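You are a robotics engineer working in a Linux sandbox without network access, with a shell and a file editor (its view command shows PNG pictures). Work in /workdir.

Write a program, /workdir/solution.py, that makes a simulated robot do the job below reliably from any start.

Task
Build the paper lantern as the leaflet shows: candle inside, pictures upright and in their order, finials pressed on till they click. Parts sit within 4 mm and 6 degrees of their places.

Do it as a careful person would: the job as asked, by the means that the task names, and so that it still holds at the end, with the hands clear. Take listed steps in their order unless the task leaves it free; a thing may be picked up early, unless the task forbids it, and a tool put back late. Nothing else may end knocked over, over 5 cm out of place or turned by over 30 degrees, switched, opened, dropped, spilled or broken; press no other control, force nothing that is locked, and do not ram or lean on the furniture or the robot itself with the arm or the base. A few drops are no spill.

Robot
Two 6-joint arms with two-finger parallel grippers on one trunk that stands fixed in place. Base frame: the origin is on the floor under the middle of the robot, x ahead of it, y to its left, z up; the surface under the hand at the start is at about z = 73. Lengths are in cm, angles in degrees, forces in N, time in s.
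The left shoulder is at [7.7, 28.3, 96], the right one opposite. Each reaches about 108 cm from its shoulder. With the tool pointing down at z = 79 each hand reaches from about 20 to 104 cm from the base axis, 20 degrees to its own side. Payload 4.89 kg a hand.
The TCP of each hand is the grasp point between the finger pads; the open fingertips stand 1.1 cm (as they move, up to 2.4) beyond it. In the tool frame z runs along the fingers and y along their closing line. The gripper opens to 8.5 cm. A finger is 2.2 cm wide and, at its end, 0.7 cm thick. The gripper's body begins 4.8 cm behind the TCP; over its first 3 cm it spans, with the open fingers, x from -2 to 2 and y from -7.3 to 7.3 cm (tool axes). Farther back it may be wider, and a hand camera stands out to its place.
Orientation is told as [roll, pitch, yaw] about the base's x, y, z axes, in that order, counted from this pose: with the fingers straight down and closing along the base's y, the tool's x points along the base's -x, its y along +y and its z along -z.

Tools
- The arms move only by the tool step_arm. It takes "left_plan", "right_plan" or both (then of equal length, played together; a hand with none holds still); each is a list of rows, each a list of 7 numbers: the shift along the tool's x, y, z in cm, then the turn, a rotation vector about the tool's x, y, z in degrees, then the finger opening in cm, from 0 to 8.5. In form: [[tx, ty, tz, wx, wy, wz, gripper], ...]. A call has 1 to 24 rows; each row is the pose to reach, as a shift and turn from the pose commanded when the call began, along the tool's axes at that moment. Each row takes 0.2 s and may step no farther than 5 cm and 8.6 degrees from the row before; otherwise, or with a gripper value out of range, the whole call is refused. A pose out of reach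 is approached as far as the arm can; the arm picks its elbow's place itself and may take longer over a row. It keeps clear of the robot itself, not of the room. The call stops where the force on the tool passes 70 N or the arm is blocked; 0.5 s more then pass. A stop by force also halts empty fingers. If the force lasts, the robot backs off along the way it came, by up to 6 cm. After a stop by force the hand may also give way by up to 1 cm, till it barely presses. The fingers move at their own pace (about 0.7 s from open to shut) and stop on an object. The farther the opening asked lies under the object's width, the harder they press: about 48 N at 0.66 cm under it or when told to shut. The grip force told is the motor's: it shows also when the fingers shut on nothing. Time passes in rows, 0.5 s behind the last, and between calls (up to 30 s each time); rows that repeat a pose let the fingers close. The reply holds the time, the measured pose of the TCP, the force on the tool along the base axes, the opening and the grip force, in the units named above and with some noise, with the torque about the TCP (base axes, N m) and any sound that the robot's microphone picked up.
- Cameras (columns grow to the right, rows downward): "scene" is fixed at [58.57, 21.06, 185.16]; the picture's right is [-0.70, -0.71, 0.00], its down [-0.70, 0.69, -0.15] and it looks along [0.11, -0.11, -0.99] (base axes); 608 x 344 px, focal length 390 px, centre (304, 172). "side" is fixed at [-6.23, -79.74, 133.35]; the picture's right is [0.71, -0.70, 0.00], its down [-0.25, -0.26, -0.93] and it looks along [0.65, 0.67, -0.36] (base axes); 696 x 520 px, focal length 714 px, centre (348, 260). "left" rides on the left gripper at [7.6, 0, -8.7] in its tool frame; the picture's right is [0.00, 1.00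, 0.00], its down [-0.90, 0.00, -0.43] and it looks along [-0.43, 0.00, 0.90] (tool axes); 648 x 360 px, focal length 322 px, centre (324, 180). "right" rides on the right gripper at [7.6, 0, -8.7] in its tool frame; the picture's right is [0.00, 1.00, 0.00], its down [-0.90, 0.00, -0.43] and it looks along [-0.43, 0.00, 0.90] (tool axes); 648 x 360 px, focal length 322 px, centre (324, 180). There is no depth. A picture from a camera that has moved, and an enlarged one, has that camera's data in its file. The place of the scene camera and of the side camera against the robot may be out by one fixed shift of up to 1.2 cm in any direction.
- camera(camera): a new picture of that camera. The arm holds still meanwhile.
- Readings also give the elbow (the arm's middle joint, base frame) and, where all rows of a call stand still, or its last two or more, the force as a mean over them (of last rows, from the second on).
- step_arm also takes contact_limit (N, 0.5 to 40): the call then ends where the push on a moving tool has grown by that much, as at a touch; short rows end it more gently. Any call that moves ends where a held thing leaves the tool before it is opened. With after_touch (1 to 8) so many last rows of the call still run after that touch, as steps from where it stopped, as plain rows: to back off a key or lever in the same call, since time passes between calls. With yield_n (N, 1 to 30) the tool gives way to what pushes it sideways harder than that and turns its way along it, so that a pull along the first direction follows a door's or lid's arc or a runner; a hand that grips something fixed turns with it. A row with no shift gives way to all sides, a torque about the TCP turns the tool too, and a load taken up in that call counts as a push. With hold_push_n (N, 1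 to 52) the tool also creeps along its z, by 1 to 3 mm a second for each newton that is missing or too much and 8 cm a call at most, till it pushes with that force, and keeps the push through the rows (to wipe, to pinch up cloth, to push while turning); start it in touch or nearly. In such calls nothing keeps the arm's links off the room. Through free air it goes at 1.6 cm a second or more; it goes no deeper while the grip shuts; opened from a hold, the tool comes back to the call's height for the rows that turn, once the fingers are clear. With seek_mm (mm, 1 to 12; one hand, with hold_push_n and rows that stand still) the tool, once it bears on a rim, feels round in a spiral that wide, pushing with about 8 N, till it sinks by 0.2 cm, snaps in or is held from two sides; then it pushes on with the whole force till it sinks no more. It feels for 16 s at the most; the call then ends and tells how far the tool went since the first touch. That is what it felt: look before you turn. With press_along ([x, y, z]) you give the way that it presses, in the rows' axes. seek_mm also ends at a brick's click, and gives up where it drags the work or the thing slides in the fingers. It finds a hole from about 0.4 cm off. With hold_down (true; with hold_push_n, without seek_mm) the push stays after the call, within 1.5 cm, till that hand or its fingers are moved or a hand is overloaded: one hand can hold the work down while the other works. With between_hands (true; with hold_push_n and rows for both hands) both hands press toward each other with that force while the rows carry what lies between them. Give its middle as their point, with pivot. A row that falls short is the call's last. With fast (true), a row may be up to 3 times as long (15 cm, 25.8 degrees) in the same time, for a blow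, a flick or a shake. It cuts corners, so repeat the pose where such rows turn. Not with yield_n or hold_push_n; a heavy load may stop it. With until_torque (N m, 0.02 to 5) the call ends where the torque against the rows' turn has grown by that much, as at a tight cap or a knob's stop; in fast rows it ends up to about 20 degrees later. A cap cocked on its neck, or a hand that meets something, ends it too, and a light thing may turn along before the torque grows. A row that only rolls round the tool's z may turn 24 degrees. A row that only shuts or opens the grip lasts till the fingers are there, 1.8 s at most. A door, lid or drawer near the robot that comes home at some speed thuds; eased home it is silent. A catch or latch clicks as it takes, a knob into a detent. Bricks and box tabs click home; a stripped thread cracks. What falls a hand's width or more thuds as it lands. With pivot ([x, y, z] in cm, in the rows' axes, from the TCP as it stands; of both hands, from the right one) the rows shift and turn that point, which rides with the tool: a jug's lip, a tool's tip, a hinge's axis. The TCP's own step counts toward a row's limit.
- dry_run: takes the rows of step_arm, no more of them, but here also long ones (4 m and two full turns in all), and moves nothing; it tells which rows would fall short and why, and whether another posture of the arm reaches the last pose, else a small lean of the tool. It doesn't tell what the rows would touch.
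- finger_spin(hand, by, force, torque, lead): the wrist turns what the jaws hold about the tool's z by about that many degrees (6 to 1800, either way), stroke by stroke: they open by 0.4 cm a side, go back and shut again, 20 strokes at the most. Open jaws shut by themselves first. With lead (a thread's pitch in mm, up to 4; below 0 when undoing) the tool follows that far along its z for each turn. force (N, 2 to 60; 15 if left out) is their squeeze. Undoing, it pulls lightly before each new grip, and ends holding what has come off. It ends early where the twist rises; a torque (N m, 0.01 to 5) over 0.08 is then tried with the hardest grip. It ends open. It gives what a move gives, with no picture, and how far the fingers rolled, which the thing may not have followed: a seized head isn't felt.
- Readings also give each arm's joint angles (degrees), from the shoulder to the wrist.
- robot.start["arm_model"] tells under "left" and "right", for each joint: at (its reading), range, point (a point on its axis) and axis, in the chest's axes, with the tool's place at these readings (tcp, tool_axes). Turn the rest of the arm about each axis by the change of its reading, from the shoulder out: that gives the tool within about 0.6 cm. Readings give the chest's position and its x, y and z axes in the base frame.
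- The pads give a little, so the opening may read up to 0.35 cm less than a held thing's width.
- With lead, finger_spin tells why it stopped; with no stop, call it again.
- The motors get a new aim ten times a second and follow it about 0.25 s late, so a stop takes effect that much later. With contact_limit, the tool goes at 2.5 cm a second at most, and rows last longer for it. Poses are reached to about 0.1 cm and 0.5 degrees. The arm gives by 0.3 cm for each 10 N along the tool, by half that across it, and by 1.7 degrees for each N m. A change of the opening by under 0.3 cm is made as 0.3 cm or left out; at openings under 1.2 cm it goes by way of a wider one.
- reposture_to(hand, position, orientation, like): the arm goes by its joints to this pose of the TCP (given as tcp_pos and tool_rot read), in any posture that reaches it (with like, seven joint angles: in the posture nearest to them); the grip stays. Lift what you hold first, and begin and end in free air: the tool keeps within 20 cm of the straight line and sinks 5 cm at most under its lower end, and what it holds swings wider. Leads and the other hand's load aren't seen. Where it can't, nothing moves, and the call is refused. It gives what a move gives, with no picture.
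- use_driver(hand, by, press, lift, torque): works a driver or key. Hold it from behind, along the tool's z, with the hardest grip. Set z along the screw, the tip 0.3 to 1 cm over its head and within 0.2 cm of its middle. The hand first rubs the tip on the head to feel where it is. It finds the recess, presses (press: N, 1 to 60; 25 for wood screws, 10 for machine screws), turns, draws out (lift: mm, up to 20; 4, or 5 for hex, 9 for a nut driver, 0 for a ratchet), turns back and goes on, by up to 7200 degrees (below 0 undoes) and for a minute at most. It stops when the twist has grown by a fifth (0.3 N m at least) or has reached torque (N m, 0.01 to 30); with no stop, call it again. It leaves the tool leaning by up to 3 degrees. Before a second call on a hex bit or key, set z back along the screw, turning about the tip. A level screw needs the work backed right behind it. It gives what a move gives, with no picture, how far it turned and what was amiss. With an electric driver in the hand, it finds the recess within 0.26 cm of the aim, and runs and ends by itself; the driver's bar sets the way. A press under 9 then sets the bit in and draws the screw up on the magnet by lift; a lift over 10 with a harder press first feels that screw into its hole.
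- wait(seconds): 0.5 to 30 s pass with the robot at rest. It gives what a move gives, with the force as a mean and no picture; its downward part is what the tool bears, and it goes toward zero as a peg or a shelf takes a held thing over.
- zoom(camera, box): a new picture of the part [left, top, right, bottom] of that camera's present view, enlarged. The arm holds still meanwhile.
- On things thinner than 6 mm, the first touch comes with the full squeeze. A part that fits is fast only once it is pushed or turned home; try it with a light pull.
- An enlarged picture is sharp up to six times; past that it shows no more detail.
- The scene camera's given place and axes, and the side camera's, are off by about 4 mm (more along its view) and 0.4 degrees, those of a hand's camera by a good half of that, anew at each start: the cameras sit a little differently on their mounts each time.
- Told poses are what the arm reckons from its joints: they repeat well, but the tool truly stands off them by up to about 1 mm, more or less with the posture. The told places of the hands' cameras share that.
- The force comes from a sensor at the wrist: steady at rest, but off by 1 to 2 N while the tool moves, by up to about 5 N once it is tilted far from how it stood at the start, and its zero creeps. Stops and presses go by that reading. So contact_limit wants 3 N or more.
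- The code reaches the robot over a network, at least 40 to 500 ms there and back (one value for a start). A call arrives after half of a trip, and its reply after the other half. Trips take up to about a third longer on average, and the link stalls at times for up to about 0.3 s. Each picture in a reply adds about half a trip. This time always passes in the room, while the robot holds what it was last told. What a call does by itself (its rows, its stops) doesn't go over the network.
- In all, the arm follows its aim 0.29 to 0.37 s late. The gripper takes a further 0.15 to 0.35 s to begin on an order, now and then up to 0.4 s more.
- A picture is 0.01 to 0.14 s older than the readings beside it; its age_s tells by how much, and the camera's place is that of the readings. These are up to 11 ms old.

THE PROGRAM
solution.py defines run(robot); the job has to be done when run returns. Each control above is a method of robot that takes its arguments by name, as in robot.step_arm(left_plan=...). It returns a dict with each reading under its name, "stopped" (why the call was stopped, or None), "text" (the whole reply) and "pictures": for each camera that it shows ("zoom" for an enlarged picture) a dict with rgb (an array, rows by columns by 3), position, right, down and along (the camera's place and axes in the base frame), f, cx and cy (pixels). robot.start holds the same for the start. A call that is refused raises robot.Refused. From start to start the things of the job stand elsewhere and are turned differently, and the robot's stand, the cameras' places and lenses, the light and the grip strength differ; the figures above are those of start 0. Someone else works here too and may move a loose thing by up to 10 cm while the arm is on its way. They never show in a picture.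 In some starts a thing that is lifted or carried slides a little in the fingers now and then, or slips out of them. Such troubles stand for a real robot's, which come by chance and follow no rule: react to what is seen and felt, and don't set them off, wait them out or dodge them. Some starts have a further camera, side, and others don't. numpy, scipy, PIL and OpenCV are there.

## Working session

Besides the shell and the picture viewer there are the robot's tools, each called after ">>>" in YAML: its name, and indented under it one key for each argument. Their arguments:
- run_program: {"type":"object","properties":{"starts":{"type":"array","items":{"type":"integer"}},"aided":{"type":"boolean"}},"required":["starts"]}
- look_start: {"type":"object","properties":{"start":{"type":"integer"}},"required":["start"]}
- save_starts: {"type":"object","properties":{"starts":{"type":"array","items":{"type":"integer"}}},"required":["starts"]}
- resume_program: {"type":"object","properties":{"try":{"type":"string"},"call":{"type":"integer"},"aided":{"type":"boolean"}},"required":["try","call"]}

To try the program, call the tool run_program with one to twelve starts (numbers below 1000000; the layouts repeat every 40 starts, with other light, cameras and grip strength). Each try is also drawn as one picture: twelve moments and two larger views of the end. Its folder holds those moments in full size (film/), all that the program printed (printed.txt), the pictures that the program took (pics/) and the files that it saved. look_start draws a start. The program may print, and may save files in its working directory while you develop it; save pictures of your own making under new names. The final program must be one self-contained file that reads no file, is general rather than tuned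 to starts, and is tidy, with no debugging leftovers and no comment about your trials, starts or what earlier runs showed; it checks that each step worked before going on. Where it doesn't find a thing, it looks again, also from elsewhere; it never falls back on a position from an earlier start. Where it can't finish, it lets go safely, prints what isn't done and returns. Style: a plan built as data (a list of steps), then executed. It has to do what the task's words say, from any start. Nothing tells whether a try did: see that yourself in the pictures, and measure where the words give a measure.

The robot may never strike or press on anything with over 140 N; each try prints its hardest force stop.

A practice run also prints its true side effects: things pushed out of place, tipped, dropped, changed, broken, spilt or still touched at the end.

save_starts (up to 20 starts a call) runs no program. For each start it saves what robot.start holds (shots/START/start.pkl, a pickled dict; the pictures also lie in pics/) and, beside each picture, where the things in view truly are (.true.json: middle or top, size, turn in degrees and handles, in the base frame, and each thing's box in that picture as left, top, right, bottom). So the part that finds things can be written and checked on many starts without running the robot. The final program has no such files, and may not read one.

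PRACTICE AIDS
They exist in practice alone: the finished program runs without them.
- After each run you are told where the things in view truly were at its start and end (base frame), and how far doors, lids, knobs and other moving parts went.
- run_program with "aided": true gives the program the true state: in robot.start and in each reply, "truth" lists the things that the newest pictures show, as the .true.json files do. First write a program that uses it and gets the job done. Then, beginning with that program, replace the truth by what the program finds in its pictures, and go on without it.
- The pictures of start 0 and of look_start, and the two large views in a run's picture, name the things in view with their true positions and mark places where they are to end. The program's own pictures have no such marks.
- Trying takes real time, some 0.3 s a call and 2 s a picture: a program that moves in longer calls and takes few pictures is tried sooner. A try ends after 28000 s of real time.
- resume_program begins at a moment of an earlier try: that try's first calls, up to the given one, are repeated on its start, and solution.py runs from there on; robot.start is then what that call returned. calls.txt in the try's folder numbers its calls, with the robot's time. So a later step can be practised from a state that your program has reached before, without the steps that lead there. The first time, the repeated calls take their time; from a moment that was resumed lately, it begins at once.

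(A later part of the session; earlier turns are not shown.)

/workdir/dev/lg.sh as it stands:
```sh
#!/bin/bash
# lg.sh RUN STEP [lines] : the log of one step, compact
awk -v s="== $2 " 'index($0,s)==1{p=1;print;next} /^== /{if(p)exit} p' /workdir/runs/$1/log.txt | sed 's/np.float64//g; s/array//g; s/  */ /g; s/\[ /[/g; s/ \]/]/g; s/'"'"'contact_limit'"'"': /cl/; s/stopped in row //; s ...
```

>>> run_program:
  starts: [80,81,83,85,86,87,89,91,92,94,95,96]

```text
start 80: the program ran to its end; ended at 1128 s after 586 calls; force stops 0; side effects: none; picture: runs/018_start80/film.png
truly, at the start (base frame, cm): lantern plinth middle [81.5, 12.3, 74.8], turned -71.0 degrees; lantern post middle [92.0, 49.5, 84.0], turned -90.0 degrees; lantern post middle [92.0, 43.5, 84.0], turned -90.0 degrees; lantern post middle [92.0, 37.5, 84.0], turned -90.0 degrees; lantern post middle [92.0, 31.5, 84.0], turned -90.0 degrees; plum panel middle [72.3, -15.5, 80.1], turned -90.0 degrees; lattice strip middle [80.3, -28.3, 75.1], turned -90.0 degrees; orchid panel middle [80.3, -15.5, 80.1], turned -90.0 degrees; lattice strip middle [76.3, -28.3, 75.1], turned -90.0 degrees; chrysanthemum panel middle [68.3, -15.6, 80.1], turned -90.0 degrees; lattice strip middle [72.3, -28.3, 75.1], turned -90.0 degrees; bamboo panel middle [76.3, -15.5, 80.1], turned -90.0 degrees; lattice strip middle [68.3, -28.4, 75.1], turned -90.0 degrees; candle holder middle [81.1, 47.2, 74.5], turned 87.0 degrees; battery candle middle [73.4, 56.2, 77.0], turned 99.0 degrees; top frame middle [90.1, -26.8, 74.9], turned -90.0 degrees
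truly, at the end (base frame, cm): lantern plinth middle [69.2, 5.4, 74.8], turned -97.0 degrees; lantern post middle [64.5, 11.5, 84.7], turned -97.0 degrees; lantern post middle [63.1, 0.6, 84.7], turned -98.0 degrees; lantern post middle [75.4, 10.1, 84.7], turned -98.0 degrees; lantern post middle [74.0, -0.8, 84.7], turned -97.0 degrees; plum panel middle [63.8, 6.0, 82.7], turned -97.0 degrees; lattice strip middle [70.0, 10.8, 91.1], turned -8.0 degrees; orchid panel middle [68.6, 0.0, 82.7], turned 173.0 degrees; lattice strip middle [74.7, 4.7, 91.1], turned -97.0 degrees; chrysanthemum panel middle [74.7, 4.6, 82.7], turned -97.0 degrees; lattice strip middle [68.6, -0.1, 91.1], turned -7.0 degrees; bamboo panel middle [70.0, 10.8, 82.7], turned -7.0 degrees; lattice strip middle [63.8, 6.0, 91.1], turned -97.0 degrees; candle holder middle [69.3, 5.3, 77.1], turned 56.0 degrees; battery candle middle [69.3, 5.3, 80.5], turned 62.0 degrees; top frame middle [69.2, 5.4, 93.5], turned -98.0 degrees
the lantern is built

start 81: the program ran to its end; ended at 1297 s after 606 calls; force stops 0; side effects: none; picture: runs/018_start81/film.png
truly, at the start (base frame, cm): lantern plinth middle [76.9, 6.5, 74.8], turned 44.0 degrees; lantern post middle [92.0, 49.5, 84.0], turned -90.0 degrees; lantern post middle [92.0, 43.5, 84.0], turned -90.0 degrees; lantern post middle [92.0, 37.5, 84.0], turned -90.0 degrees; lantern post middle [92.0, 31.5, 84.0], turned -90.0 degrees; plum panel middle [69.4, -16.6, 80.1], turned -85.0 degrees; lattice strip middle [78.4, -28.6, 75.1], turned -85.0 degrees; orchid panel middle [77.4, -15.8, 80.1], turned -85.0 degrees; lattice strip middle [74.5, -28.9, 75.1], turned -85.0 degrees; chrysanthemum panel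 middle [65.5, -16.9, 80.1], turned -85.0 degrees; lattice strip middle [70.5, -29.3, 75.1], turned -85.0 degrees; bamboo panel middle [73.4, -16.2, 80.1], turned -85.0 degrees; lattice strip middle [66.5, -29.7, 75.1], turned -85.0 degrees; candle holder middle [68.0, 47.0, 74.5], turned -145.0 degrees; battery candle middle [65.7, 58.4, 77.0], turned 140.0 degrees; top frame middle [88.1, -26.3, 74.9], turned -85.0 degrees
truly, at the end (base frame, cm): lantern plinth middle [69.2, 3.6, 74.8], turned 81.0 degrees; lantern post middle [64.7, 9.9, 84.7], turned -99.0 degrees; lantern post middle [62.9, -1.0, 84.7], turned -99.0 degrees; lantern post middle [75.5, 8.1, 84.7], turned -99.0 degrees; lantern post middle [73.7, -2.7, 84.7], turned -99.0 degrees; plum panel middle [63.8, 4.5, 82.7], turned -99.0 degrees; lattice strip middle [70.1, 9.0, 91.1], turned -9.0 degrees; orchid panel middle [68.3, -1.9, 82.7], turned 171.0 degrees; lattice strip middle [74.6, 2.7, 91.1], turned -99.0 degrees; chrysanthemum panel middle [74.6, 2.7, 82.7], turned -99.0 degrees; lattice strip middle [68.3, -1.8, 91.1], turned -9.0 degrees; bamboo panel middle [70.1, 9.0, 82.7], turned -9.0 degrees; lattice strip middle [63.8, 4.4, 91.1], turned -100.0 degrees; candle holder middle [69.2, 3.6, 77.1], turned 175.0 degrees; battery candle middle [69.2, 3.6, 80.5], turned 69.0 degrees; top frame middle [69.2, 3.6, 93.5], turned -99.0 degrees
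the lantern is built

start 83: the program ran to its end; ended at 1080 s after 574 calls; force stops 0; side effects: none; picture: runs/018_start83/film.png
truly, at the start (base frame, cm): lantern plinth middle [78.2, 3.0, 74.8], turned -7.0 degrees; lantern post middle [92.7, 45.8, 84.0], turned -88.0 degrees; lantern post middle [92.9, 39.8, 84.0], turned -88.0 degrees; lantern post middle [93.2, 33.8, 84.0], turned -88.0 degrees; lantern post middle [93.4, 27.8, 84.0], turned -88.0 degrees; plum panel middle [70.6, -20.0, 80.1], turned -92.0 degrees; lattice strip middle [78.1, -33.1, 75.1], turned -92.0 degrees; orchid panel middle [78.6, -20.3, 80.1], turned -92.0 degrees; lattice strip middle [74.1, -33.0, 75.1], turned -92.0 degrees; chrysanthemum panel middle [66.6, -19.9, 80.1], turned -92.0 degrees; lattice strip middle [70.1, -32.8, 75.1], turned -92.0 degrees; bamboo panel middle [74.6, -20.2, 80.1], turned -92.0 degrees; lattice strip middle [66.1, -32.7, 75.1], turned -92.0 degrees; candle holder middle [73.4, 26.8, 74.5], turned -151.0 degrees; battery candle middle [68.0, 39.1, 77.4], turned 135.0 degrees; top frame middle [87.9, -32.0, 74.9], turned -92.0 degrees
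truly, at the end (base frame, cm): lantern plinth middle [69.2, 0.0, 74.8], turned -11.0 degrees; lantern post middle [64.9, 6.5, 84.7], turned -101.0 degrees; lantern post middle [62.8, -4.3, 84.7], turned -101.0 degrees; lantern post middle [75.7, 4.4, 84.7], turned -101.0 degrees; lantern post middle [73.6, -6.4, 84.7], turned -101.0 degrees; plum panel middle [63.9, 1.1, 82.7], turned -101.0 degrees; lattice strip middle [70.3, 5.5, 91.1], turned -11.0 degrees; orchid panel middle [68.2, -5.3, 82.7], turned 169.0 degrees; lattice strip middle [74.6, -1.0, 91.1], turned -101.0 degrees; chrysanthemum panel middle [74.6, -1.0, 82.7], turned -101.0 degrees; lattice strip middle [68.2, -5.3, 91.1], turned -11.0 degrees; bamboo panel middle [70.3, 5.5, 82.7], turned -11.0 degrees; lattice strip middle [63.9, 1.1, 91.1], turned -101.0 degrees; candle holder middle [69.2, 0.0, 77.1], turned -177.0 degrees; battery candle middle [69.2, 0.1, 80.5], turned 109.0 degrees; top frame middle [69.2, 0.0, 93.5], turned -101.0 degrees
the lantern is built

start 85: the program ran to its end; ended at 1196 s after 586 calls; force stops 0; side effects: none; picture: runs/018_start85/film.png
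truly, at the start (base frame, cm): lantern plinth middle [83.8, 16.7, 74.8], turned 68.0 degrees; lantern post middle [91.2, 57.0, 84.0], turned -84.0 degrees; lantern post middle [91.9, 51.1, 84.0], turned -84.0 degrees; lantern post middle [92.5, 45.1, 84.0], turned -84.0 degrees; lantern post middle [93.2, 39.1, 84.0], turned -84.0 degrees; plum panel middle [70.6, -12.3, 80.1], turned -86.0 degrees; lattice strip middle [79.2, -24.6, 75.1], turned -86.0 degrees; orchid panel middle [78.6, -11.8, 80.1], turned -86.0 degrees; lattice strip middle [75.2, -24.9, 75.1], turned -86.0 degrees; chrysanthemum panel middle [66.6, -12.6, 80.1], turned -86.0 degrees; lattice strip middle [71.2, -25.1, 75.1], turned -86.0 degrees; bamboo panel middle [74.6, -12.1, 80.1], turned -86.0 degrees; lattice strip middle [67.3, -25.4, 75.1], turned -86.0 degrees; candle holder middle [79.0, 56.9, 74.5], turned -145.0 degrees; battery candle middle [85.4, 47.3, 77.4], turned 120.0 degrees; top frame middle [88.9, -22.6, 74.9], turned -86.0 degrees
truly, at the end (base frame, cm): lantern plinth middle [69.2, 7.7, 74.8], turned 83.0 degrees; lantern post middle [64.4, 13.8, 84.7], turned -97.0 degrees; lantern post middle [63.1, 2.9, 84.7], turned -97.0 degrees; lantern post middle [75.3, 12.5, 84.7], turned -97.0 degrees; lantern post middle [74.0, 1.6, 84.7], turned -97.0 degrees; plum panel middle [63.8, 8.3, 82.7], turned -97.0 degrees; lattice strip middle [63.8, 8.3, 91.1], turned -97.0 degrees; orchid panel middle [68.5, 2.2, 82.7], turned 173.0 degrees; lattice strip middle [69.9, 13.2, 91.1], turned -7.0 degrees; chrysanthemum panel middle [74.6, 7.0, 82.7], turned -97.0 degrees; lattice strip middle [74.6, 7.0, 91.1], turned -97.0 degrees; bamboo panel middle [69.9, 13.2, 82.7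], turned 173.0 degrees; lattice strip middle [68.5, 2.2, 91.1], turned -7.0 degrees; candle holder middle [69.3, 7.7, 77.1], turned 178.0 degrees; battery candle middle [69.3, 7.7, 80.5], turned 84.0 degrees; top frame middle [69.2, 7.6, 93.5], turned -97.0 degrees
the finial is not between the fingers: looking for it
the finial is not between the fingers: looking for it
the finial is not between the fingers: looking for it
the finial is not between the fingers: looking for it
the finial is not between the fingers: looking for it
the finial is not between the fingers: looking for it
the finial is not between the fingers: looking for it
the finial is not between the fingers: looking for it
stopped at 'finial 3': the finial keeps getting away
not done: finial 3, finial 4, lid

start 86: the program ran to its end; ended at 1196 s after 568 calls; force stops 0; side effects: none; picture: runs/018_start86/film.png
truly, at the start (base frame, cm): lantern plinth middle [85.8, 18.5, 74.8], turned -58.0 degrees; lantern post middle [92.0, 59.5, 84.0], turned -90.0 degrees; lantern post middle [92.0, 53.5, 84.0], turned -90.0 degrees; lantern post middle [92.0, 47.5, 84.0], turned -90.0 degrees; lantern post middle [92.0, 41.5, 84.0], turned -90.0 degrees; plum panel middle [73.6, -4.5, 80.1], turned -98.0 degrees; lattice strip middle [79.8, -18.2, 75.1], turned -98.0 degrees; orchid panel middle [81.6, -5.6, 80.1], turned -98.0 degrees; lattice strip middle [75.8, -17.7, 75.1], turned -98.0 degrees; chrysanthemum panel middle [69.7, -4.0, 80.1], turned -98.0 degrees; lattice strip middle [71.8, -17.2, 75.1], turned -98.0 degrees; bamboo panel middle [77.6, -5.0, 80.1], turned -98.0 degrees; lattice strip middle [67.9, -16.7, 75.1], turned -98.0 degrees; candle holder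 middle [66.4, 68.0, 74.1], turned 16.0 degrees; battery candle middle [86.0, 49.7, 77.4], turned 12.0 degrees; top frame middle [89.7, -18.1, 74.9], turned -98.0 degrees
truly, at the end (base frame, cm): lantern plinth middle [69.1, 16.5, 74.8], turned -92.0 degrees; lantern post middle [63.8, 22.1, 84.7], turned -92.0 degrees; lantern post middle [63.4, 11.1, 84.7], turned -94.0 degrees; lantern post middle [74.8, 21.8, 84.7], turned -92.0 degrees; lantern post middle [74.4, 10.8, 84.7], turned -92.0 degrees; plum panel middle [63.6, 16.7, 82.7], turned -92.0 degrees; lattice strip middle [69.3, 22.0, 91.1], turned -2.0 degrees; orchid panel middle [69.0, 11.0, 82.7], turned 178.0 degrees; lattice strip middle [74.6, 16.3, 91.1], turned -92.0 degrees; chrysanthemum panel middle [74.6, 16.3, 82.7], turned -92.0 degrees; lattice strip middle [69.0, 11.0, 91.1], turned 179.0 degrees; bamboo panel middle [69.3, 21.9, 82.7], turned -2.0 degrees; lattice strip middle [63.6, 16.6, 91.1], turned -92.0 degrees; candle holder middle [69.2, 16.4, 77.1], turned -46.0 degrees; battery candle middle [69.2, 16.5, 80.5], turned -20.0 degrees; top frame middle [69.0, 16.5, 93.5], turned -92.0 degrees
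the lantern is built

start 87: the program ran to its end; ended at 1214 s after 661 calls; force stops 0; side effects: none; picture: runs/018_start87/film.png
truly, at the start (base frame, cm): lantern plinth middle [83.8, 0.8, 74.8], turned 75.0 degrees; lantern post middle [92.0, 39.5, 84.0], turned -90.0 degrees; lantern post middle [92.0, 33.5, 84.0], turned -90.0 degrees; lantern post middle [92.0, 27.5, 84.0], turned -90.0 degrees; lantern post middle [92.0, 21.5, 84.0], turned -90.0 degrees; plum panel middle [70.1, -25.3, 80.1], turned -84.0 degrees; lattice strip middle [79.4, -37.1, 75.1], turned -84.0 degrees; orchid panel middle [78.1, -24.4, 80.1], turned -84.0 degrees; lattice strip middle [75.4, -37.6, 75.1], turned -84.0 degrees; chrysanthemum panel middle [66.2, -25.7, 80.1], turned -84.0 degrees; lattice strip middle [71.4, -38.0, 75.1], turned -84.0 degrees; bamboo panel middle [74.1, -24.8, 80.1], turned -84.0 degrees; lattice strip middle [67.4, -38.5, 75.1], turned -84.0 degrees; candle holder middle [82.3, 38.9, 74.5], turned 98.0 degrees; battery candle middle [67.1, 24.4, 77.4], turned -146.0 degrees; top frame middle [88.9, -34.7, 74.9], turned -84.0 degrees
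truly, at the end (base frame, cm): lantern plinth middle [69.3, -4.3, 74.8], turned 76.0 degrees; lantern post middle [65.4, 2.4, 84.7], turned -104.0 degrees; lantern post middle [62.6, -8.3, 84.7], turned -104.0 degrees; lantern post middle [76.0, -0.3, 84.7], turned -105.0 degrees; lantern post middle [73.3, -11.0, 84.7], turned -104.0 degrees; plum panel middle [64.0, -2.9, 82.7], turned -105.0 degrees; lattice strip middle [70.8, 1.0, 91.1], turned -14.0 degrees; orchid panel middle [68.0, -9.6, 82.7], turned -14.0 degrees; lattice strip middle [74.6, -5.7, 91.1], turned -105.0 degrees; chrysanthemum panel middle [74.6, -5.7, 82.7], turned -105.0 degrees; lattice strip middle [68.0, -9.6, 91.1], turned -14.0 degrees; bamboo panel middle [70.8, 1.0, 82.7], turned -15.0 degrees; lattice strip middle [64.0, -2.9, 91.1], turned -105.0 degrees; candle holder middle [69.4, -4.3, 77.1], turned 69.0 degrees; battery candle middle [69.4, -4.3, 80.5], turned -175.0 degrees; top frame middle [69.3, -4.3, 93.5], turned -104.0 degrees
the lantern is built

start 89: the program ran to its end; ended at 1224 s after 605 calls; force stops 0; side effects: none; picture: runs/018_start89/film.png
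truly, at the start (base frame, cm): lantern plinth middle [87.6, 4.4, 74.8], turned 86.0 degrees; lantern post middle [92.0, 49.5, 84.0], turned -90.0 degrees; lantern post middle [92.0, 43.5, 84.0], turned -90.0 degrees; lantern post middle [92.0, 37.5, 84.0], turned -90.0 degrees; lantern post middle [92.0, 31.5, 84.0], turned -90.0 degrees; plum panel middle [72.9, -15.9, 80.1], turned -91.0 degrees; lattice strip middle [80.6, -28.8, 75.1], turned -91.0 degrees; orchid panel middle [80.9, -16.0, 80.1], turned -91.0 degrees; lattice strip middle [76.6, -28.7, 75.1], turned -91.0 degrees; chrysanthemum panel middle [68.9, -15.8, 80.1], turned -91.0 degrees; lattice strip middle [72.6, -28.7, 75.1], turned -91.0 degrees; bamboo panel middle [76.9, -16.0, 80.1], turned -91.0 degrees; lattice strip middle [68.6, -28.6, 75.1], turned -91.0 degrees; candle holder middle [74.8, 49.3, 74.5], turned 0.0 degrees; battery candle middle [78.0, 58.5, 77.0], turned 165.0 degrees; top frame middle [90.4, -27.6, 74.9], turned -91.0 degrees
truly, at the end (base frame, cm): lantern plinth middle [69.2, 4.3, 74.8], turned 81.0 degrees; lantern post middle [64.6, 10.5, 84.7], turned -99.0 degrees; lantern post middle [62.9, -0.3, 84.7], turned -99.0 degrees; lantern post middle [75.5, 8.9, 84.7], turned -99.0 degrees; lantern post middle [73.8, -2.0, 84.7], turned -99.0 degrees; plum panel middle [63.7, 5.1, 82.7], turned -99.0 degrees; lattice strip middle [70.1, 9.7, 91.1], turned -9.0 degrees; orchid panel middle [68.4, -1.1, 82.7], turned 171.0 degrees; lattice strip middle [74.6, 3.4, 91.1], turned -99.0 degrees; chrysanthemum panel middle [74.6, 3.4, 82.7], turned -99.0 degrees; lattice strip middle [68.3, -1.1, 91.1], turned -9.0 degrees; bamboo panel middle [70.0, 9.7, 82.7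], turned -9.0 degrees; lattice strip middle [63.7, 5.1, 91.1], turned -99.0 degrees; candle holder middle [69.1, 4.3, 77.1], turned -38.0 degrees; battery candle middle [69.2, 4.3, 80.5], turned 95.0 degrees; top frame middle [69.1, 4.3, 93.5], turned -99.0 degrees
the finial is not as it was: looking for it
the lantern is built

start 91: the program ran to its end; ended at 1174 s after 615 calls; force stops 0; side effects: none; picture: runs/018_start91/film.png
truly, at the start (base frame, cm): lantern plinth middle [90.1, 10.3, 74.8], turned 2.0 degrees; lantern post middle [91.2, 43.8, 84.0], turned -89.0 degrees; lantern post middle [91.3, 37.8, 84.0], turned -89.0 degrees; lantern post middle [91.4, 31.8, 84.0], turned -89.0 degrees; lantern post middle [91.5, 25.8, 84.0], turned -89.0 degrees; plum panel middle [71.8, -22.4, 80.1], turned -98.0 degrees; lattice strip middle [77.7, -36.2, 75.1], turned -98.0 degrees; orchid panel middle [79.7, -23.6, 80.1], turned -98.0 degrees; lattice strip middle [73.8, -35.6, 75.1], turned -98.0 degrees; chrysanthemum panel middle [67.8, -21.8, 80.1], turned -98.0 degrees; lattice strip middle [69.8, -35.0, 75.1], turned -98.0 degrees; bamboo panel middle [75.8, -23.0, 80.1], turned -98.0 degrees; lattice strip middle [65.8, -34.4, 75.1], turned -98.0 degrees; candle holder middle [83.8, 42.0, 74.5], turned -1.0 degrees; battery candle middle [74.9, 38.0, 77.4], turned 138.0 degrees; top frame middle [87.6, -36.2, 74.9], turned -98.0 degrees
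truly, at the end (base frame, cm): lantern plinth middle [69.0, -1.6, 74.8], turned -12.0 degrees; lantern post middle [64.8, 4.9, 84.7], turned -103.0 degrees; lantern post middle [62.5, -5.9, 84.7], turned -102.0 degrees; lantern post middle [75.6, 2.5, 84.7], turned -103.0 degrees; lantern post middle [73.2, -8.2, 84.7], turned -102.0 degrees; plum panel middle [63.7, -0.5, 82.7], turned -103.0 degrees; lattice strip middle [63.7, -0.5, 91.1], turned -102.0 degrees; orchid panel middle [67.8, -7.1, 82.7], turned 168.0 degrees; lattice strip middle [70.2, 3.8, 91.1], turned -12.0 degrees; chrysanthemum panel middle [74.4, -2.8, 82.7], turned -102.0 degrees; lattice strip middle [74.4, -2.8, 91.1], turned -102.0 degrees; bamboo panel middle [70.2, 3.8, 82.7], turned -13.0 degrees; lattice strip middle [67.8, -7.0, 91.1], turned -12.0 degrees; candle holder middle [69.0, -1.7, 77.1], turned -28.0 degrees; battery candle middle [69.1, -1.7, 80.5], turned 116.0 degrees; top frame middle [69.0, -1.7, 93.5], turned -102.0 degrees
the frame has left the fingers: looking for it
the lantern is built

start 92: the program ran to its end; ended at 1187 s after 606 calls; force stops 0; side effects: none; picture: runs/018_start92/film.png
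truly, at the start (base frame, cm): lantern plinth middle [78.7, -7.5, 74.8], turned 7.0 degrees; lantern post middle [90.6, 27.7, 84.0], turned -86.0 degrees; lantern post middle [91.1, 21.7, 84.0], turned -86.0 degrees; lantern post middle [91.5, 15.7, 84.0], turned -86.0 degrees; lantern post middle [92.0, 9.8, 84.0], turned -86.0 degrees; plum panel middle [69.8, -34.5, 80.1], turned -88.0 degrees; lattice strip middle [78.1, -47.1, 75.1], turned -88.0 degrees; orchid panel middle [77.8, -34.3, 80.1], turned -88.0 degrees; lattice strip middle [74.1, -47.2, 75.1], turned -88.0 degrees; chrysanthemum panel middle [65.8, -34.6, 80.1], turned -88.0 degrees; lattice strip middle [70.1, -47.3, 75.1], turned -88.0 degrees; bamboo panel middle [73.8, -34.4, 80.1], turned -88.0 degrees; lattice strip middle [66.1, -47.4, 75.1], turned -88.0 degrees; candle holder middle [84.5, 37.6, 74.1], turned -111.0 degrees; battery candle middle [74.5, 25.7, 77.4], turned 44.0 degrees; top frame middle [87.8, -45.4, 74.9], turned -88.0 degrees
truly, at the end (base frame, cm): lantern plinth middle [69.3, -14.6, 74.8], turned -22.0 degrees; lantern post middle [62.2, -17.7, 84.7], turned -112.0 degrees; lantern post middle [76.5, -11.5, 84.7], turned -112.0 degrees; lantern post middle [66.3, -7.5, 84.7], turned -112.0 degrees; lantern post middle [72.4, -21.7, 84.7], turned -111.0 degrees; plum panel middle [64.2, -12.6, 82.7], turned -112.0 degrees; lattice strip middle [71.4, -9.5, 91.1], turned -22.0 degrees; orchid panel middle [67.4, -19.7, 82.7], turned -22.0 degrees; lattice strip middle [74.4, -16.6, 91.1], turned -112.0 degrees; chrysanthemum panel middle [74.4, -16.6, 82.7], turned -112.0 degrees; lattice strip middle [67.4, -19.7, 91.1], turned -21.0 degrees; bamboo panel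 middle [71.4, -9.5, 82.7], turned -22.0 degrees; lattice strip middle [64.2, -12.7, 91.1], turned -112.0 degrees; candle holder middle [69.3, -14.6, 77.1], turned 170.0 degrees; battery candle middle [69.4, -14.7, 80.5], turned 7.0 degrees; top frame middle [69.3, -14.6, 93.5], turned -112.0 degrees
the strip has left the fingers: looking for it
the lantern is built

start 94: the program ran to its end; ended at 440 s after 192 calls; force stops 0; side effects: none; picture: runs/018_start94/film.png
truly, at the start (base frame, cm): lantern plinth middle [89.3, 4.1, 74.8], turned -74.0 degrees; lantern post middle [97.0, 44.5, 84.0], turned -90.0 degrees; lantern post middle [97.0, 38.5, 84.0], turned -90.0 degrees; lantern post middle [97.0, 32.5, 84.0], turned -90.0 degrees; lantern post middle [97.0, 26.5, 84.0], turned -90.0 degrees; plum panel middle [78.5, -22.5, 80.1], turned -106.0 degrees; lattice strip middle [82.6, -36.9, 75.1], turned -106.0 degrees; orchid panel middle [86.2, -24.7, 80.1], turned -106.0 degrees; lattice strip middle [78.8, -35.8, 75.1], turned -106.0 degrees; chrysanthemum panel middle [74.7, -21.4, 80.1], turned -106.0 degrees; lattice strip middle [74.9, -34.8, 75.1], turned -106.0 degrees; bamboo panel middle [82.4, -23.6, 80.1], turned -106.0 degrees; lattice strip middle [71.1, -33.7, 75.1], turned -106.0 degrees; candle holder middle [76.8, 52.6, 74.1], turned -65.0 degrees; battery candle middle [71.9, 32.0, 77.4], turned -92.0 degrees; top frame middle [92.4, -38.3, 74.9], turned -106.0 degrees
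truly, at the end (base frame, cm): lantern plinth middle [89.3, 4.1, 74.8], turned -74.0 degrees; lantern post middle [82.5, 7.9, 84.7], turned -74.0 degrees; lantern post middle [85.6, -2.7, 84.7], turned -74.0 degrees; lantern post middle [93.1, 10.9, 84.7], turned -74.0 degrees; lantern post middle [96.1, 0.4, 84.7], turned -74.0 degrees; plum panel middle [78.5, -22.5, 80.1], turned -106.0 degrees; lattice strip middle [82.6, -36.9, 75.1], turned -106.0 degrees; orchid panel middle [86.2, -24.7, 80.1], turned -106.0 degrees; lattice strip middle [78.8, -35.8, 75.1], turned -106.0 degrees; chrysanthemum panel middle [74.7, -21.4, 80.1], turned -106.0 degrees; lattice strip middle [74.9, -34.8, 75.1], turned -106.0 degrees; bamboo panel middle [82.4, -23.6, 80.1], turned -106.0 degrees; lattice strip middle [71.1, -33.7, 75.1], turned -106.0 degrees; candle holder middle [89.4, 4.1, 77.1], turned -139.0 degrees; battery candle middle [89.3, 4.0, 80.5], turned -106.0 degrees; top frame middle [92.4, -38.3, 74.9], turned -106.0 degrees
stopped at 'bamboo panel': there is no way to bring the bamboo panel to its seat
not done: bamboo panel, chrysanthemum panel, orchid panel, plum panel, lattice strip 1, lattice strip 2, lattice strip 3, lattice strip 4, top frame, finial 1, finial 2, finial 3, finial 4, lid

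start 95: the program ran to its end; ended at 1018 s after 463 calls; force stops 0; side effects: none; picture: runs/018_start95/film.png
truly, at the start (base frame, cm): lantern plinth middle [80.7, 9.3, 74.8], turned 125.0 degrees; lantern post middle [92.0, 49.5, 84.0], turned -90.0 degrees; lantern post middle [92.0, 43.5, 84.0], turned -90.0 degrees; lantern post middle [92.0, 37.5, 84.0], turned -90.0 degrees; lantern post middle [92.0, 31.5, 84.0], turned -90.0 degrees; plum panel middle [71.9, -16.8, 80.1], turned -99.0 degrees; lattice strip middle [77.6, -30.7, 75.1], turned -99.0 degrees; orchid panel middle [79.8, -18.1, 80.1], turned -99.0 degrees; lattice strip middle [73.7, -30.1, 75.1], turned -99.0 degrees; chrysanthemum panel middle [67.9, -16.2, 80.1], turned -99.0 degrees; lattice strip middle [69.7, -29.4, 75.1], turned -99.0 degrees; bamboo panel middle [75.8, -17.5, 80.1], turned -99.0 degrees; lattice strip middle [65.8, -28.8, 75.1], turned -99.0 degrees; candle holder middle [77.9, 47.8, 74.5], turned -14.0 degrees; battery candle middle [79.3, 58.7, 77.0], turned -157.0 degrees; top frame middle [87.5, -30.9, 74.9], turned -99.0 degrees
truly, at the end (base frame, cm): lantern plinth middle [69.1, 4.7, 74.8], turned 82.0 degrees; lantern post middle [64.4, 10.9, 84.7], turned -98.0 degrees; lantern post middle [62.8, 0.0, 84.7], turned -98.0 degrees; lantern post middle [75.3, 9.4, 84.7], turned -99.0 degrees; lantern post middle [73.8, -1.5, 84.7], turned -98.0 degrees; plum panel middle [63.7, 5.5, 82.7], turned -98.0 degrees; lattice strip middle [69.8, 10.2, 91.1], turned -8.0 degrees; orchid panel middle [68.3, -0.7, 82.7], turned 172.0 degrees; lattice strip middle [74.5, 3.9, 91.1], turned -98.0 degrees; chrysanthemum panel middle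 [74.5, 4.0, 82.7], turned -98.0 degrees; lattice strip middle [68.2, -0.7, 91.1], turned -8.0 degrees; bamboo panel middle [69.8, 10.1, 82.7], turned -8.0 degrees; lattice strip middle [67.1, -22.6, 75.1], turned -99.0 degrees; candle holder middle [69.1, 4.7, 77.1], turned -52.0 degrees; battery candle middle [69.1, 4.7, 80.5], turned 135.0 degrees; top frame middle [87.8, -30.9, 74.9], turned -99.0 degrees
the plinth is not between the fingers: looking for it
the strip has left the fingers: looking for it
stopped at 'lattice strip 4': not found: strip
not done: lattice strip 4, top frame, finial 1, finial 2, finial 3, finial 4, lid

start 96: the program ran to its end; ended at 1189 s after 576 calls; force stops 0; side effects: none; picture: runs/018_start96/film.png
truly, at the start (base frame, cm): lantern plinth middle [85.7, 3.1, 74.8], turned 33.0 degrees; lantern post middle [93.4, 43.9, 84.0], turned -92.0 degrees; lantern post middle [93.2, 37.9, 84.0], turned -92.0 degrees; lantern post middle [93.0, 31.9, 84.0], turned -92.0 degrees; lantern post middle [92.8, 25.9, 84.0], turned -92.0 degrees; plum panel middle [71.6, -21.6, 80.1], turned -93.0 degrees; lattice strip middle [78.7, -34.8, 75.1], turned -93.0 degrees; orchid panel middle [79.6, -22.0, 80.1], turned -93.0 degrees; lattice strip middle [74.7, -34.6, 75.1], turned -93.0 degrees; chrysanthemum panel middle [67.6, -21.4, 80.1], turned -93.0 degrees; lattice strip middle [70.7, -34.4, 75.1], turned -93.0 degrees; bamboo panel middle [75.6, -21.8, 80.1], turned -93.0 degrees; lattice strip middle [66.7, -34.1, 75.1], turned -93.0 degrees; candle holder middle [86.4, 33.6, 74.5], turned 177.0 degrees; battery candle middle [82.2, 44.9, 77.4], turned -1.0 degrees; top frame middle [88.6, -34.0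, 74.9], turned -93.0 degrees
truly, at the end (base frame, cm): lantern plinth middle [69.3, -0.9, 74.8], turned 77.0 degrees; lantern post middle [65.2, 5.6, 84.7], turned -103.0 degrees; lantern post middle [62.8, -5.1, 84.7], turned -103.0 degrees; lantern post middle [75.9, 3.2, 84.7], turned -103.0 degrees; lantern post middle [73.4, -7.5, 84.7], turned -103.0 degrees; plum panel middle [64.0, 0.3, 82.7], turned -103.0 degrees; lattice strip middle [64.0, 0.3, 91.1], turned -103.0 degrees; orchid panel middle [68.1, -6.3, 82.7], turned 167.0 degrees; lattice strip middle [70.6, 4.4, 91.1], turned -13.0 degrees; chrysanthemum panel middle [74.7, -2.1, 82.7], turned -103.0 degrees; lattice strip middle [74.7, -2.1, 91.1], turned -103.0 degrees; bamboo panel middle [70.6, 4.4, 82.7], turned -13.0 degrees; lattice strip middle [68.1, -6.3, 91.1], turned -13.0 degrees; candle holder middle [69.3, -1.0, 77.1], turned 149.0 degrees; battery candle middle [69.3, -1.0, 80.5], turned -43.0 degrees; top frame middle [69.3, -0.9, 93.5], turned -103.0 degrees
the lantern is built
```

```bash
cd /workdir && for r in 95 91 92; do grep -B4 "left the fingers" runs/018_start$r/log.txt | sed 's/  */ /g' | cut -c1-170; echo; done; grep -A6 "left the fingers" runs/018_start95/log.txt | sed 's/  */ /g' | cut -c1-170; echo; dev/lg.sh 018_start85 19 22 160; dev/lg.sh 018_start94 1 10; grep -B4 "plinth is not" runs/018_start95/log.txt | sed 's/  */ /g' | cut -c1-170
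```

```text
 fit135 [131] strip 0.99 [-0.02 0. 0.01 0.09 0. 0.01]
 #396 r n=2 g=0.0 -> [66.11, -28.84, 77.61] [-0.2, 0.1, 81.2] o=0.47 F=[0.1, -0.5, 0.6] 
 #397 r n=10 g=0.0 {'contact_limit': 15} -> [66.1, -28.84, 81.66] [-0.2, 0.1, 81.2] o=0.47 F=[0.3, 0.0, -0.1] 
 #398 r n=14 g=0.0 -> [65.0, -17.83, 100.49] [-0.5, 0.2, 81.2] o=0.0 F=[0.0, -0.5, 0.7] stopped in row 6 (right hand): the held thing left the tool; heard: thud
 !! the strip has left the fingers: looking for it
--
 File "solution.py", line 812, in play
 self.carry_along()
 ~~~~~~~~~~~~~~~~^^
 File "solution.py", line 790, in carry_along
 raise Lost(f"the {part.name} has left the fingers")
<run_path>.Lost: the strip has left the fingers

 fit137 [137] frame 0.84 [-0.03 -0.02 0.04 0. 0. -0.01]
 #432 r n=2 g=0.0 -> [87.0, -41.64, 76.66] [0.0, 0.2, -8.3] o=3.99 F=[-0.7, 0.0, 0.3] 
 #433 r n=9 g=0.0 {'contact_limit': 15} -> [86.98, -41.63, 80.67] [-0.1, 0.1, -8.3] o=3.99 F=[-1.1, 0.4, -1.2] 
 #434 r n=17 g=0.0 -> [83.04, -41.88, 92.94] [-0.1, 0.0, -8.3] o=0.0 F=[-0.7, -0.4, -0.6] stopped in row 4 (right hand): the held thing left the tool; 
 !! the frame has left the fingers: looking for it

 #347 r n=18 g=2.2 {'contact_limit': 7} -> [74.25, -47.15, 77.74] [0.0, 0.1, 91.1] o=2.19 F=[0.6, -0.3, 0.1] 
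 fit120 [113] strip 0.99 [ 0.03 -0. 0.01 0.09 0. -0.01]
 #349 r n=2 g=0.0 -> [74.25, -47.15, 77.75] [0.0, 0.1, 91.1] o=0.48 F=[0.5, -0.3, 0.6] 
 #350 r n=10 g=0.0 {'contact_limit': 15} -> [74.25, -47.16, 81.18] [0.0, 0.1, 91.1] o=0.0 F=[0.2, -0.3, -0.1] stopped in row 8 (right hand): the held thing left the tool;
 !! the strip has left the fingers: looking for it

 !! the strip has left the fingers: looking for it
 #399 l n=2 g=8.5 -> [49.98, 48.0, 113.07] [0.1, -0.1, 0.1] o=8.53 F=[0.4, -0.2, 0.1] 
 #400 r n=2 g=2.5 -> [65.02, -17.84, 100.49] [-0.4, 0.2, 81.2] o=2.48 F=[0.4, -0.4, 0.4] 
 #401 r n=12 g=8.5 -> [61.15, -17.88, 106.72] [-0.4, 0.1, 0.1] o=8.53 F=[-0.2, -1.1, -0.3] 
 likely STRIP [132] (60.7,-29.8,-92):0.29 (60.7,-27.2,-92):0.29 (60.7,-24.6,-88):0.28 (60.7,-21.6,92):0.27 1.8s
 fit136 [133] sought 0.67 [-0.01 0.06 -0. 0. 0. 1.97]
 fit137 [133] sought 0.67 [-0.01 0.06 -0. 0. 0. 1.97]
--
 raise Lost(f"the {part.name} has left the fingers")
<run_path>.Lost: the strip has left the fingers

During handling of the above exception, another exception occurred:

Traceback (most recent call last):
 File "solution.py", line 2123, in g
 try: step(bench, *args)

== 19 finial 3 call 500 t=1019 real=1983
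 move finial None 0.0s
 move finial None 0.0s
 move finial ((1.74),'left',([-1.87,-0.7 ,1.1 ,-90. ,0. ,90.]),1) 0.1s
 #501 r n=17 g=8.5 -> [49.96,-47.92,113.24] [-0.3,-0.1,0.1] o=8.53 F=[0.6,0.5,-0.6] 
 #502 l n=11 g=6.5 -> [72.34,57.27,82.66] [-0.3,-0.1,80.9] o=6.51 F=[-0.8,-1.7,-1.2] 
 fit176 [160] finial 1.00 [-0.14 -0.16 0.01 0. 0. -1.49]
 fit177 [160] finial 0.75 [-0.22 -0.13 0. 0. 0. 2.]
 #504 l n=3 g=4.0 -> [72.24,57.19,82.66] [-0.3,-0.2,79.8] o=3.99 F=[-0.7,-1.7,-0.9] 
 #505 l n=18 g=4.0 {cl7} -> [72.27,57.22,76.17] [-0.3,-0.2,79.8] o=3.99 F=[-0.9,-1.6,-0.7] 
 fit178 [161] finial 0.97 [0.02 0.05 0.02 0. 0. -0.02]
 #507 l n=2 g=0.0 -> [72.27,57.23,76.18] [-0.3,-0.2,79.8] o=2.39 F=[-1.0,-1.8,-0.9] 
 #508 l n=9 g=0.0 {cl15} -> [72.22,57.2,80.14] [-0.3,-0.2,79.8] o=2.39 F=[-0.7,-1.9,-1.9] 
 #509 l n=15 g=0.0 -> [69.76,50.43,80.15] [-0.3,-0.4,-29.6] o=2.39 F=[-0.8,-1.8,-1.5] 
 #510 l n=1 g=0.0 -> [69.76,50.43,80.14] [-0.3,-0.4,-29.6] o=2.39 F=[-0.7,-1.2,-1.6] 
 #511 l n=18 g=0.0 {cl4} -> [69.8,50.45,76.16] [-0.2,-0.4,-29.6] o=2.39 F=[-0.6,-1.2,0.1] 18 (left hand): the force on the tool changed 
 #512 l n=2 g=4.0 -> [69.8,50.45,76.16] [-0.3,-0.4,-29.6] o=3.99 F=[-0.7,-1.1,-0.3] 
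 #513 l n=5 g=4.0 -> [69.76,50.45,82.67] [-0.2,-0.4,-29.6] o=3.99 F=[-1.1,-2.2,-1.2] 
 move finial ((1.1),'left',([-1.87,0. ,2.45,0. ,60. ,180.]),240) 0.4s
 move finial None 0.0s
 #514 l n=14 g=6.5 -> [68.08,46.11,81.78] [-0.1,-30.1,60.1] o=6.51 F=[0.2,-1.6,-1.6] 
 fit179 [162] finial 0.98 [-0.01 0.23 0.01 0. 0. -0.14]
== 1 set the plinth within reach call 44 t=124 real=261
 move plinth None 0.0s
 move plinth None 0.0s
 #47 r n=3 g=8.2 -> [80.71, 9.34, 84.48] [0.1, 0.1, 34.7] o=8.25 F=[-0.1, -1.0, -0.2] 
 #48 r n=18 g=8.2 {'contact_limit': 7} -> [80.66, 9.34, 77.97] [0.1, 0.1, 34.8] o=8.25 F=[-0.5, -1.0, 0.3] 
 fit62 [24] plinth 0.17 [ 0.39 -0.33 0. 0. 0. 0.5 ]
 #50 r n=6 g=8.2 -> [80.66, 9.36, 84.5] [0.1, 0.1, 34.8] o=8.25 F=[-0.1, -1.1, -0.4] 
 !! the plinth is not between the fingers: looking for it
```

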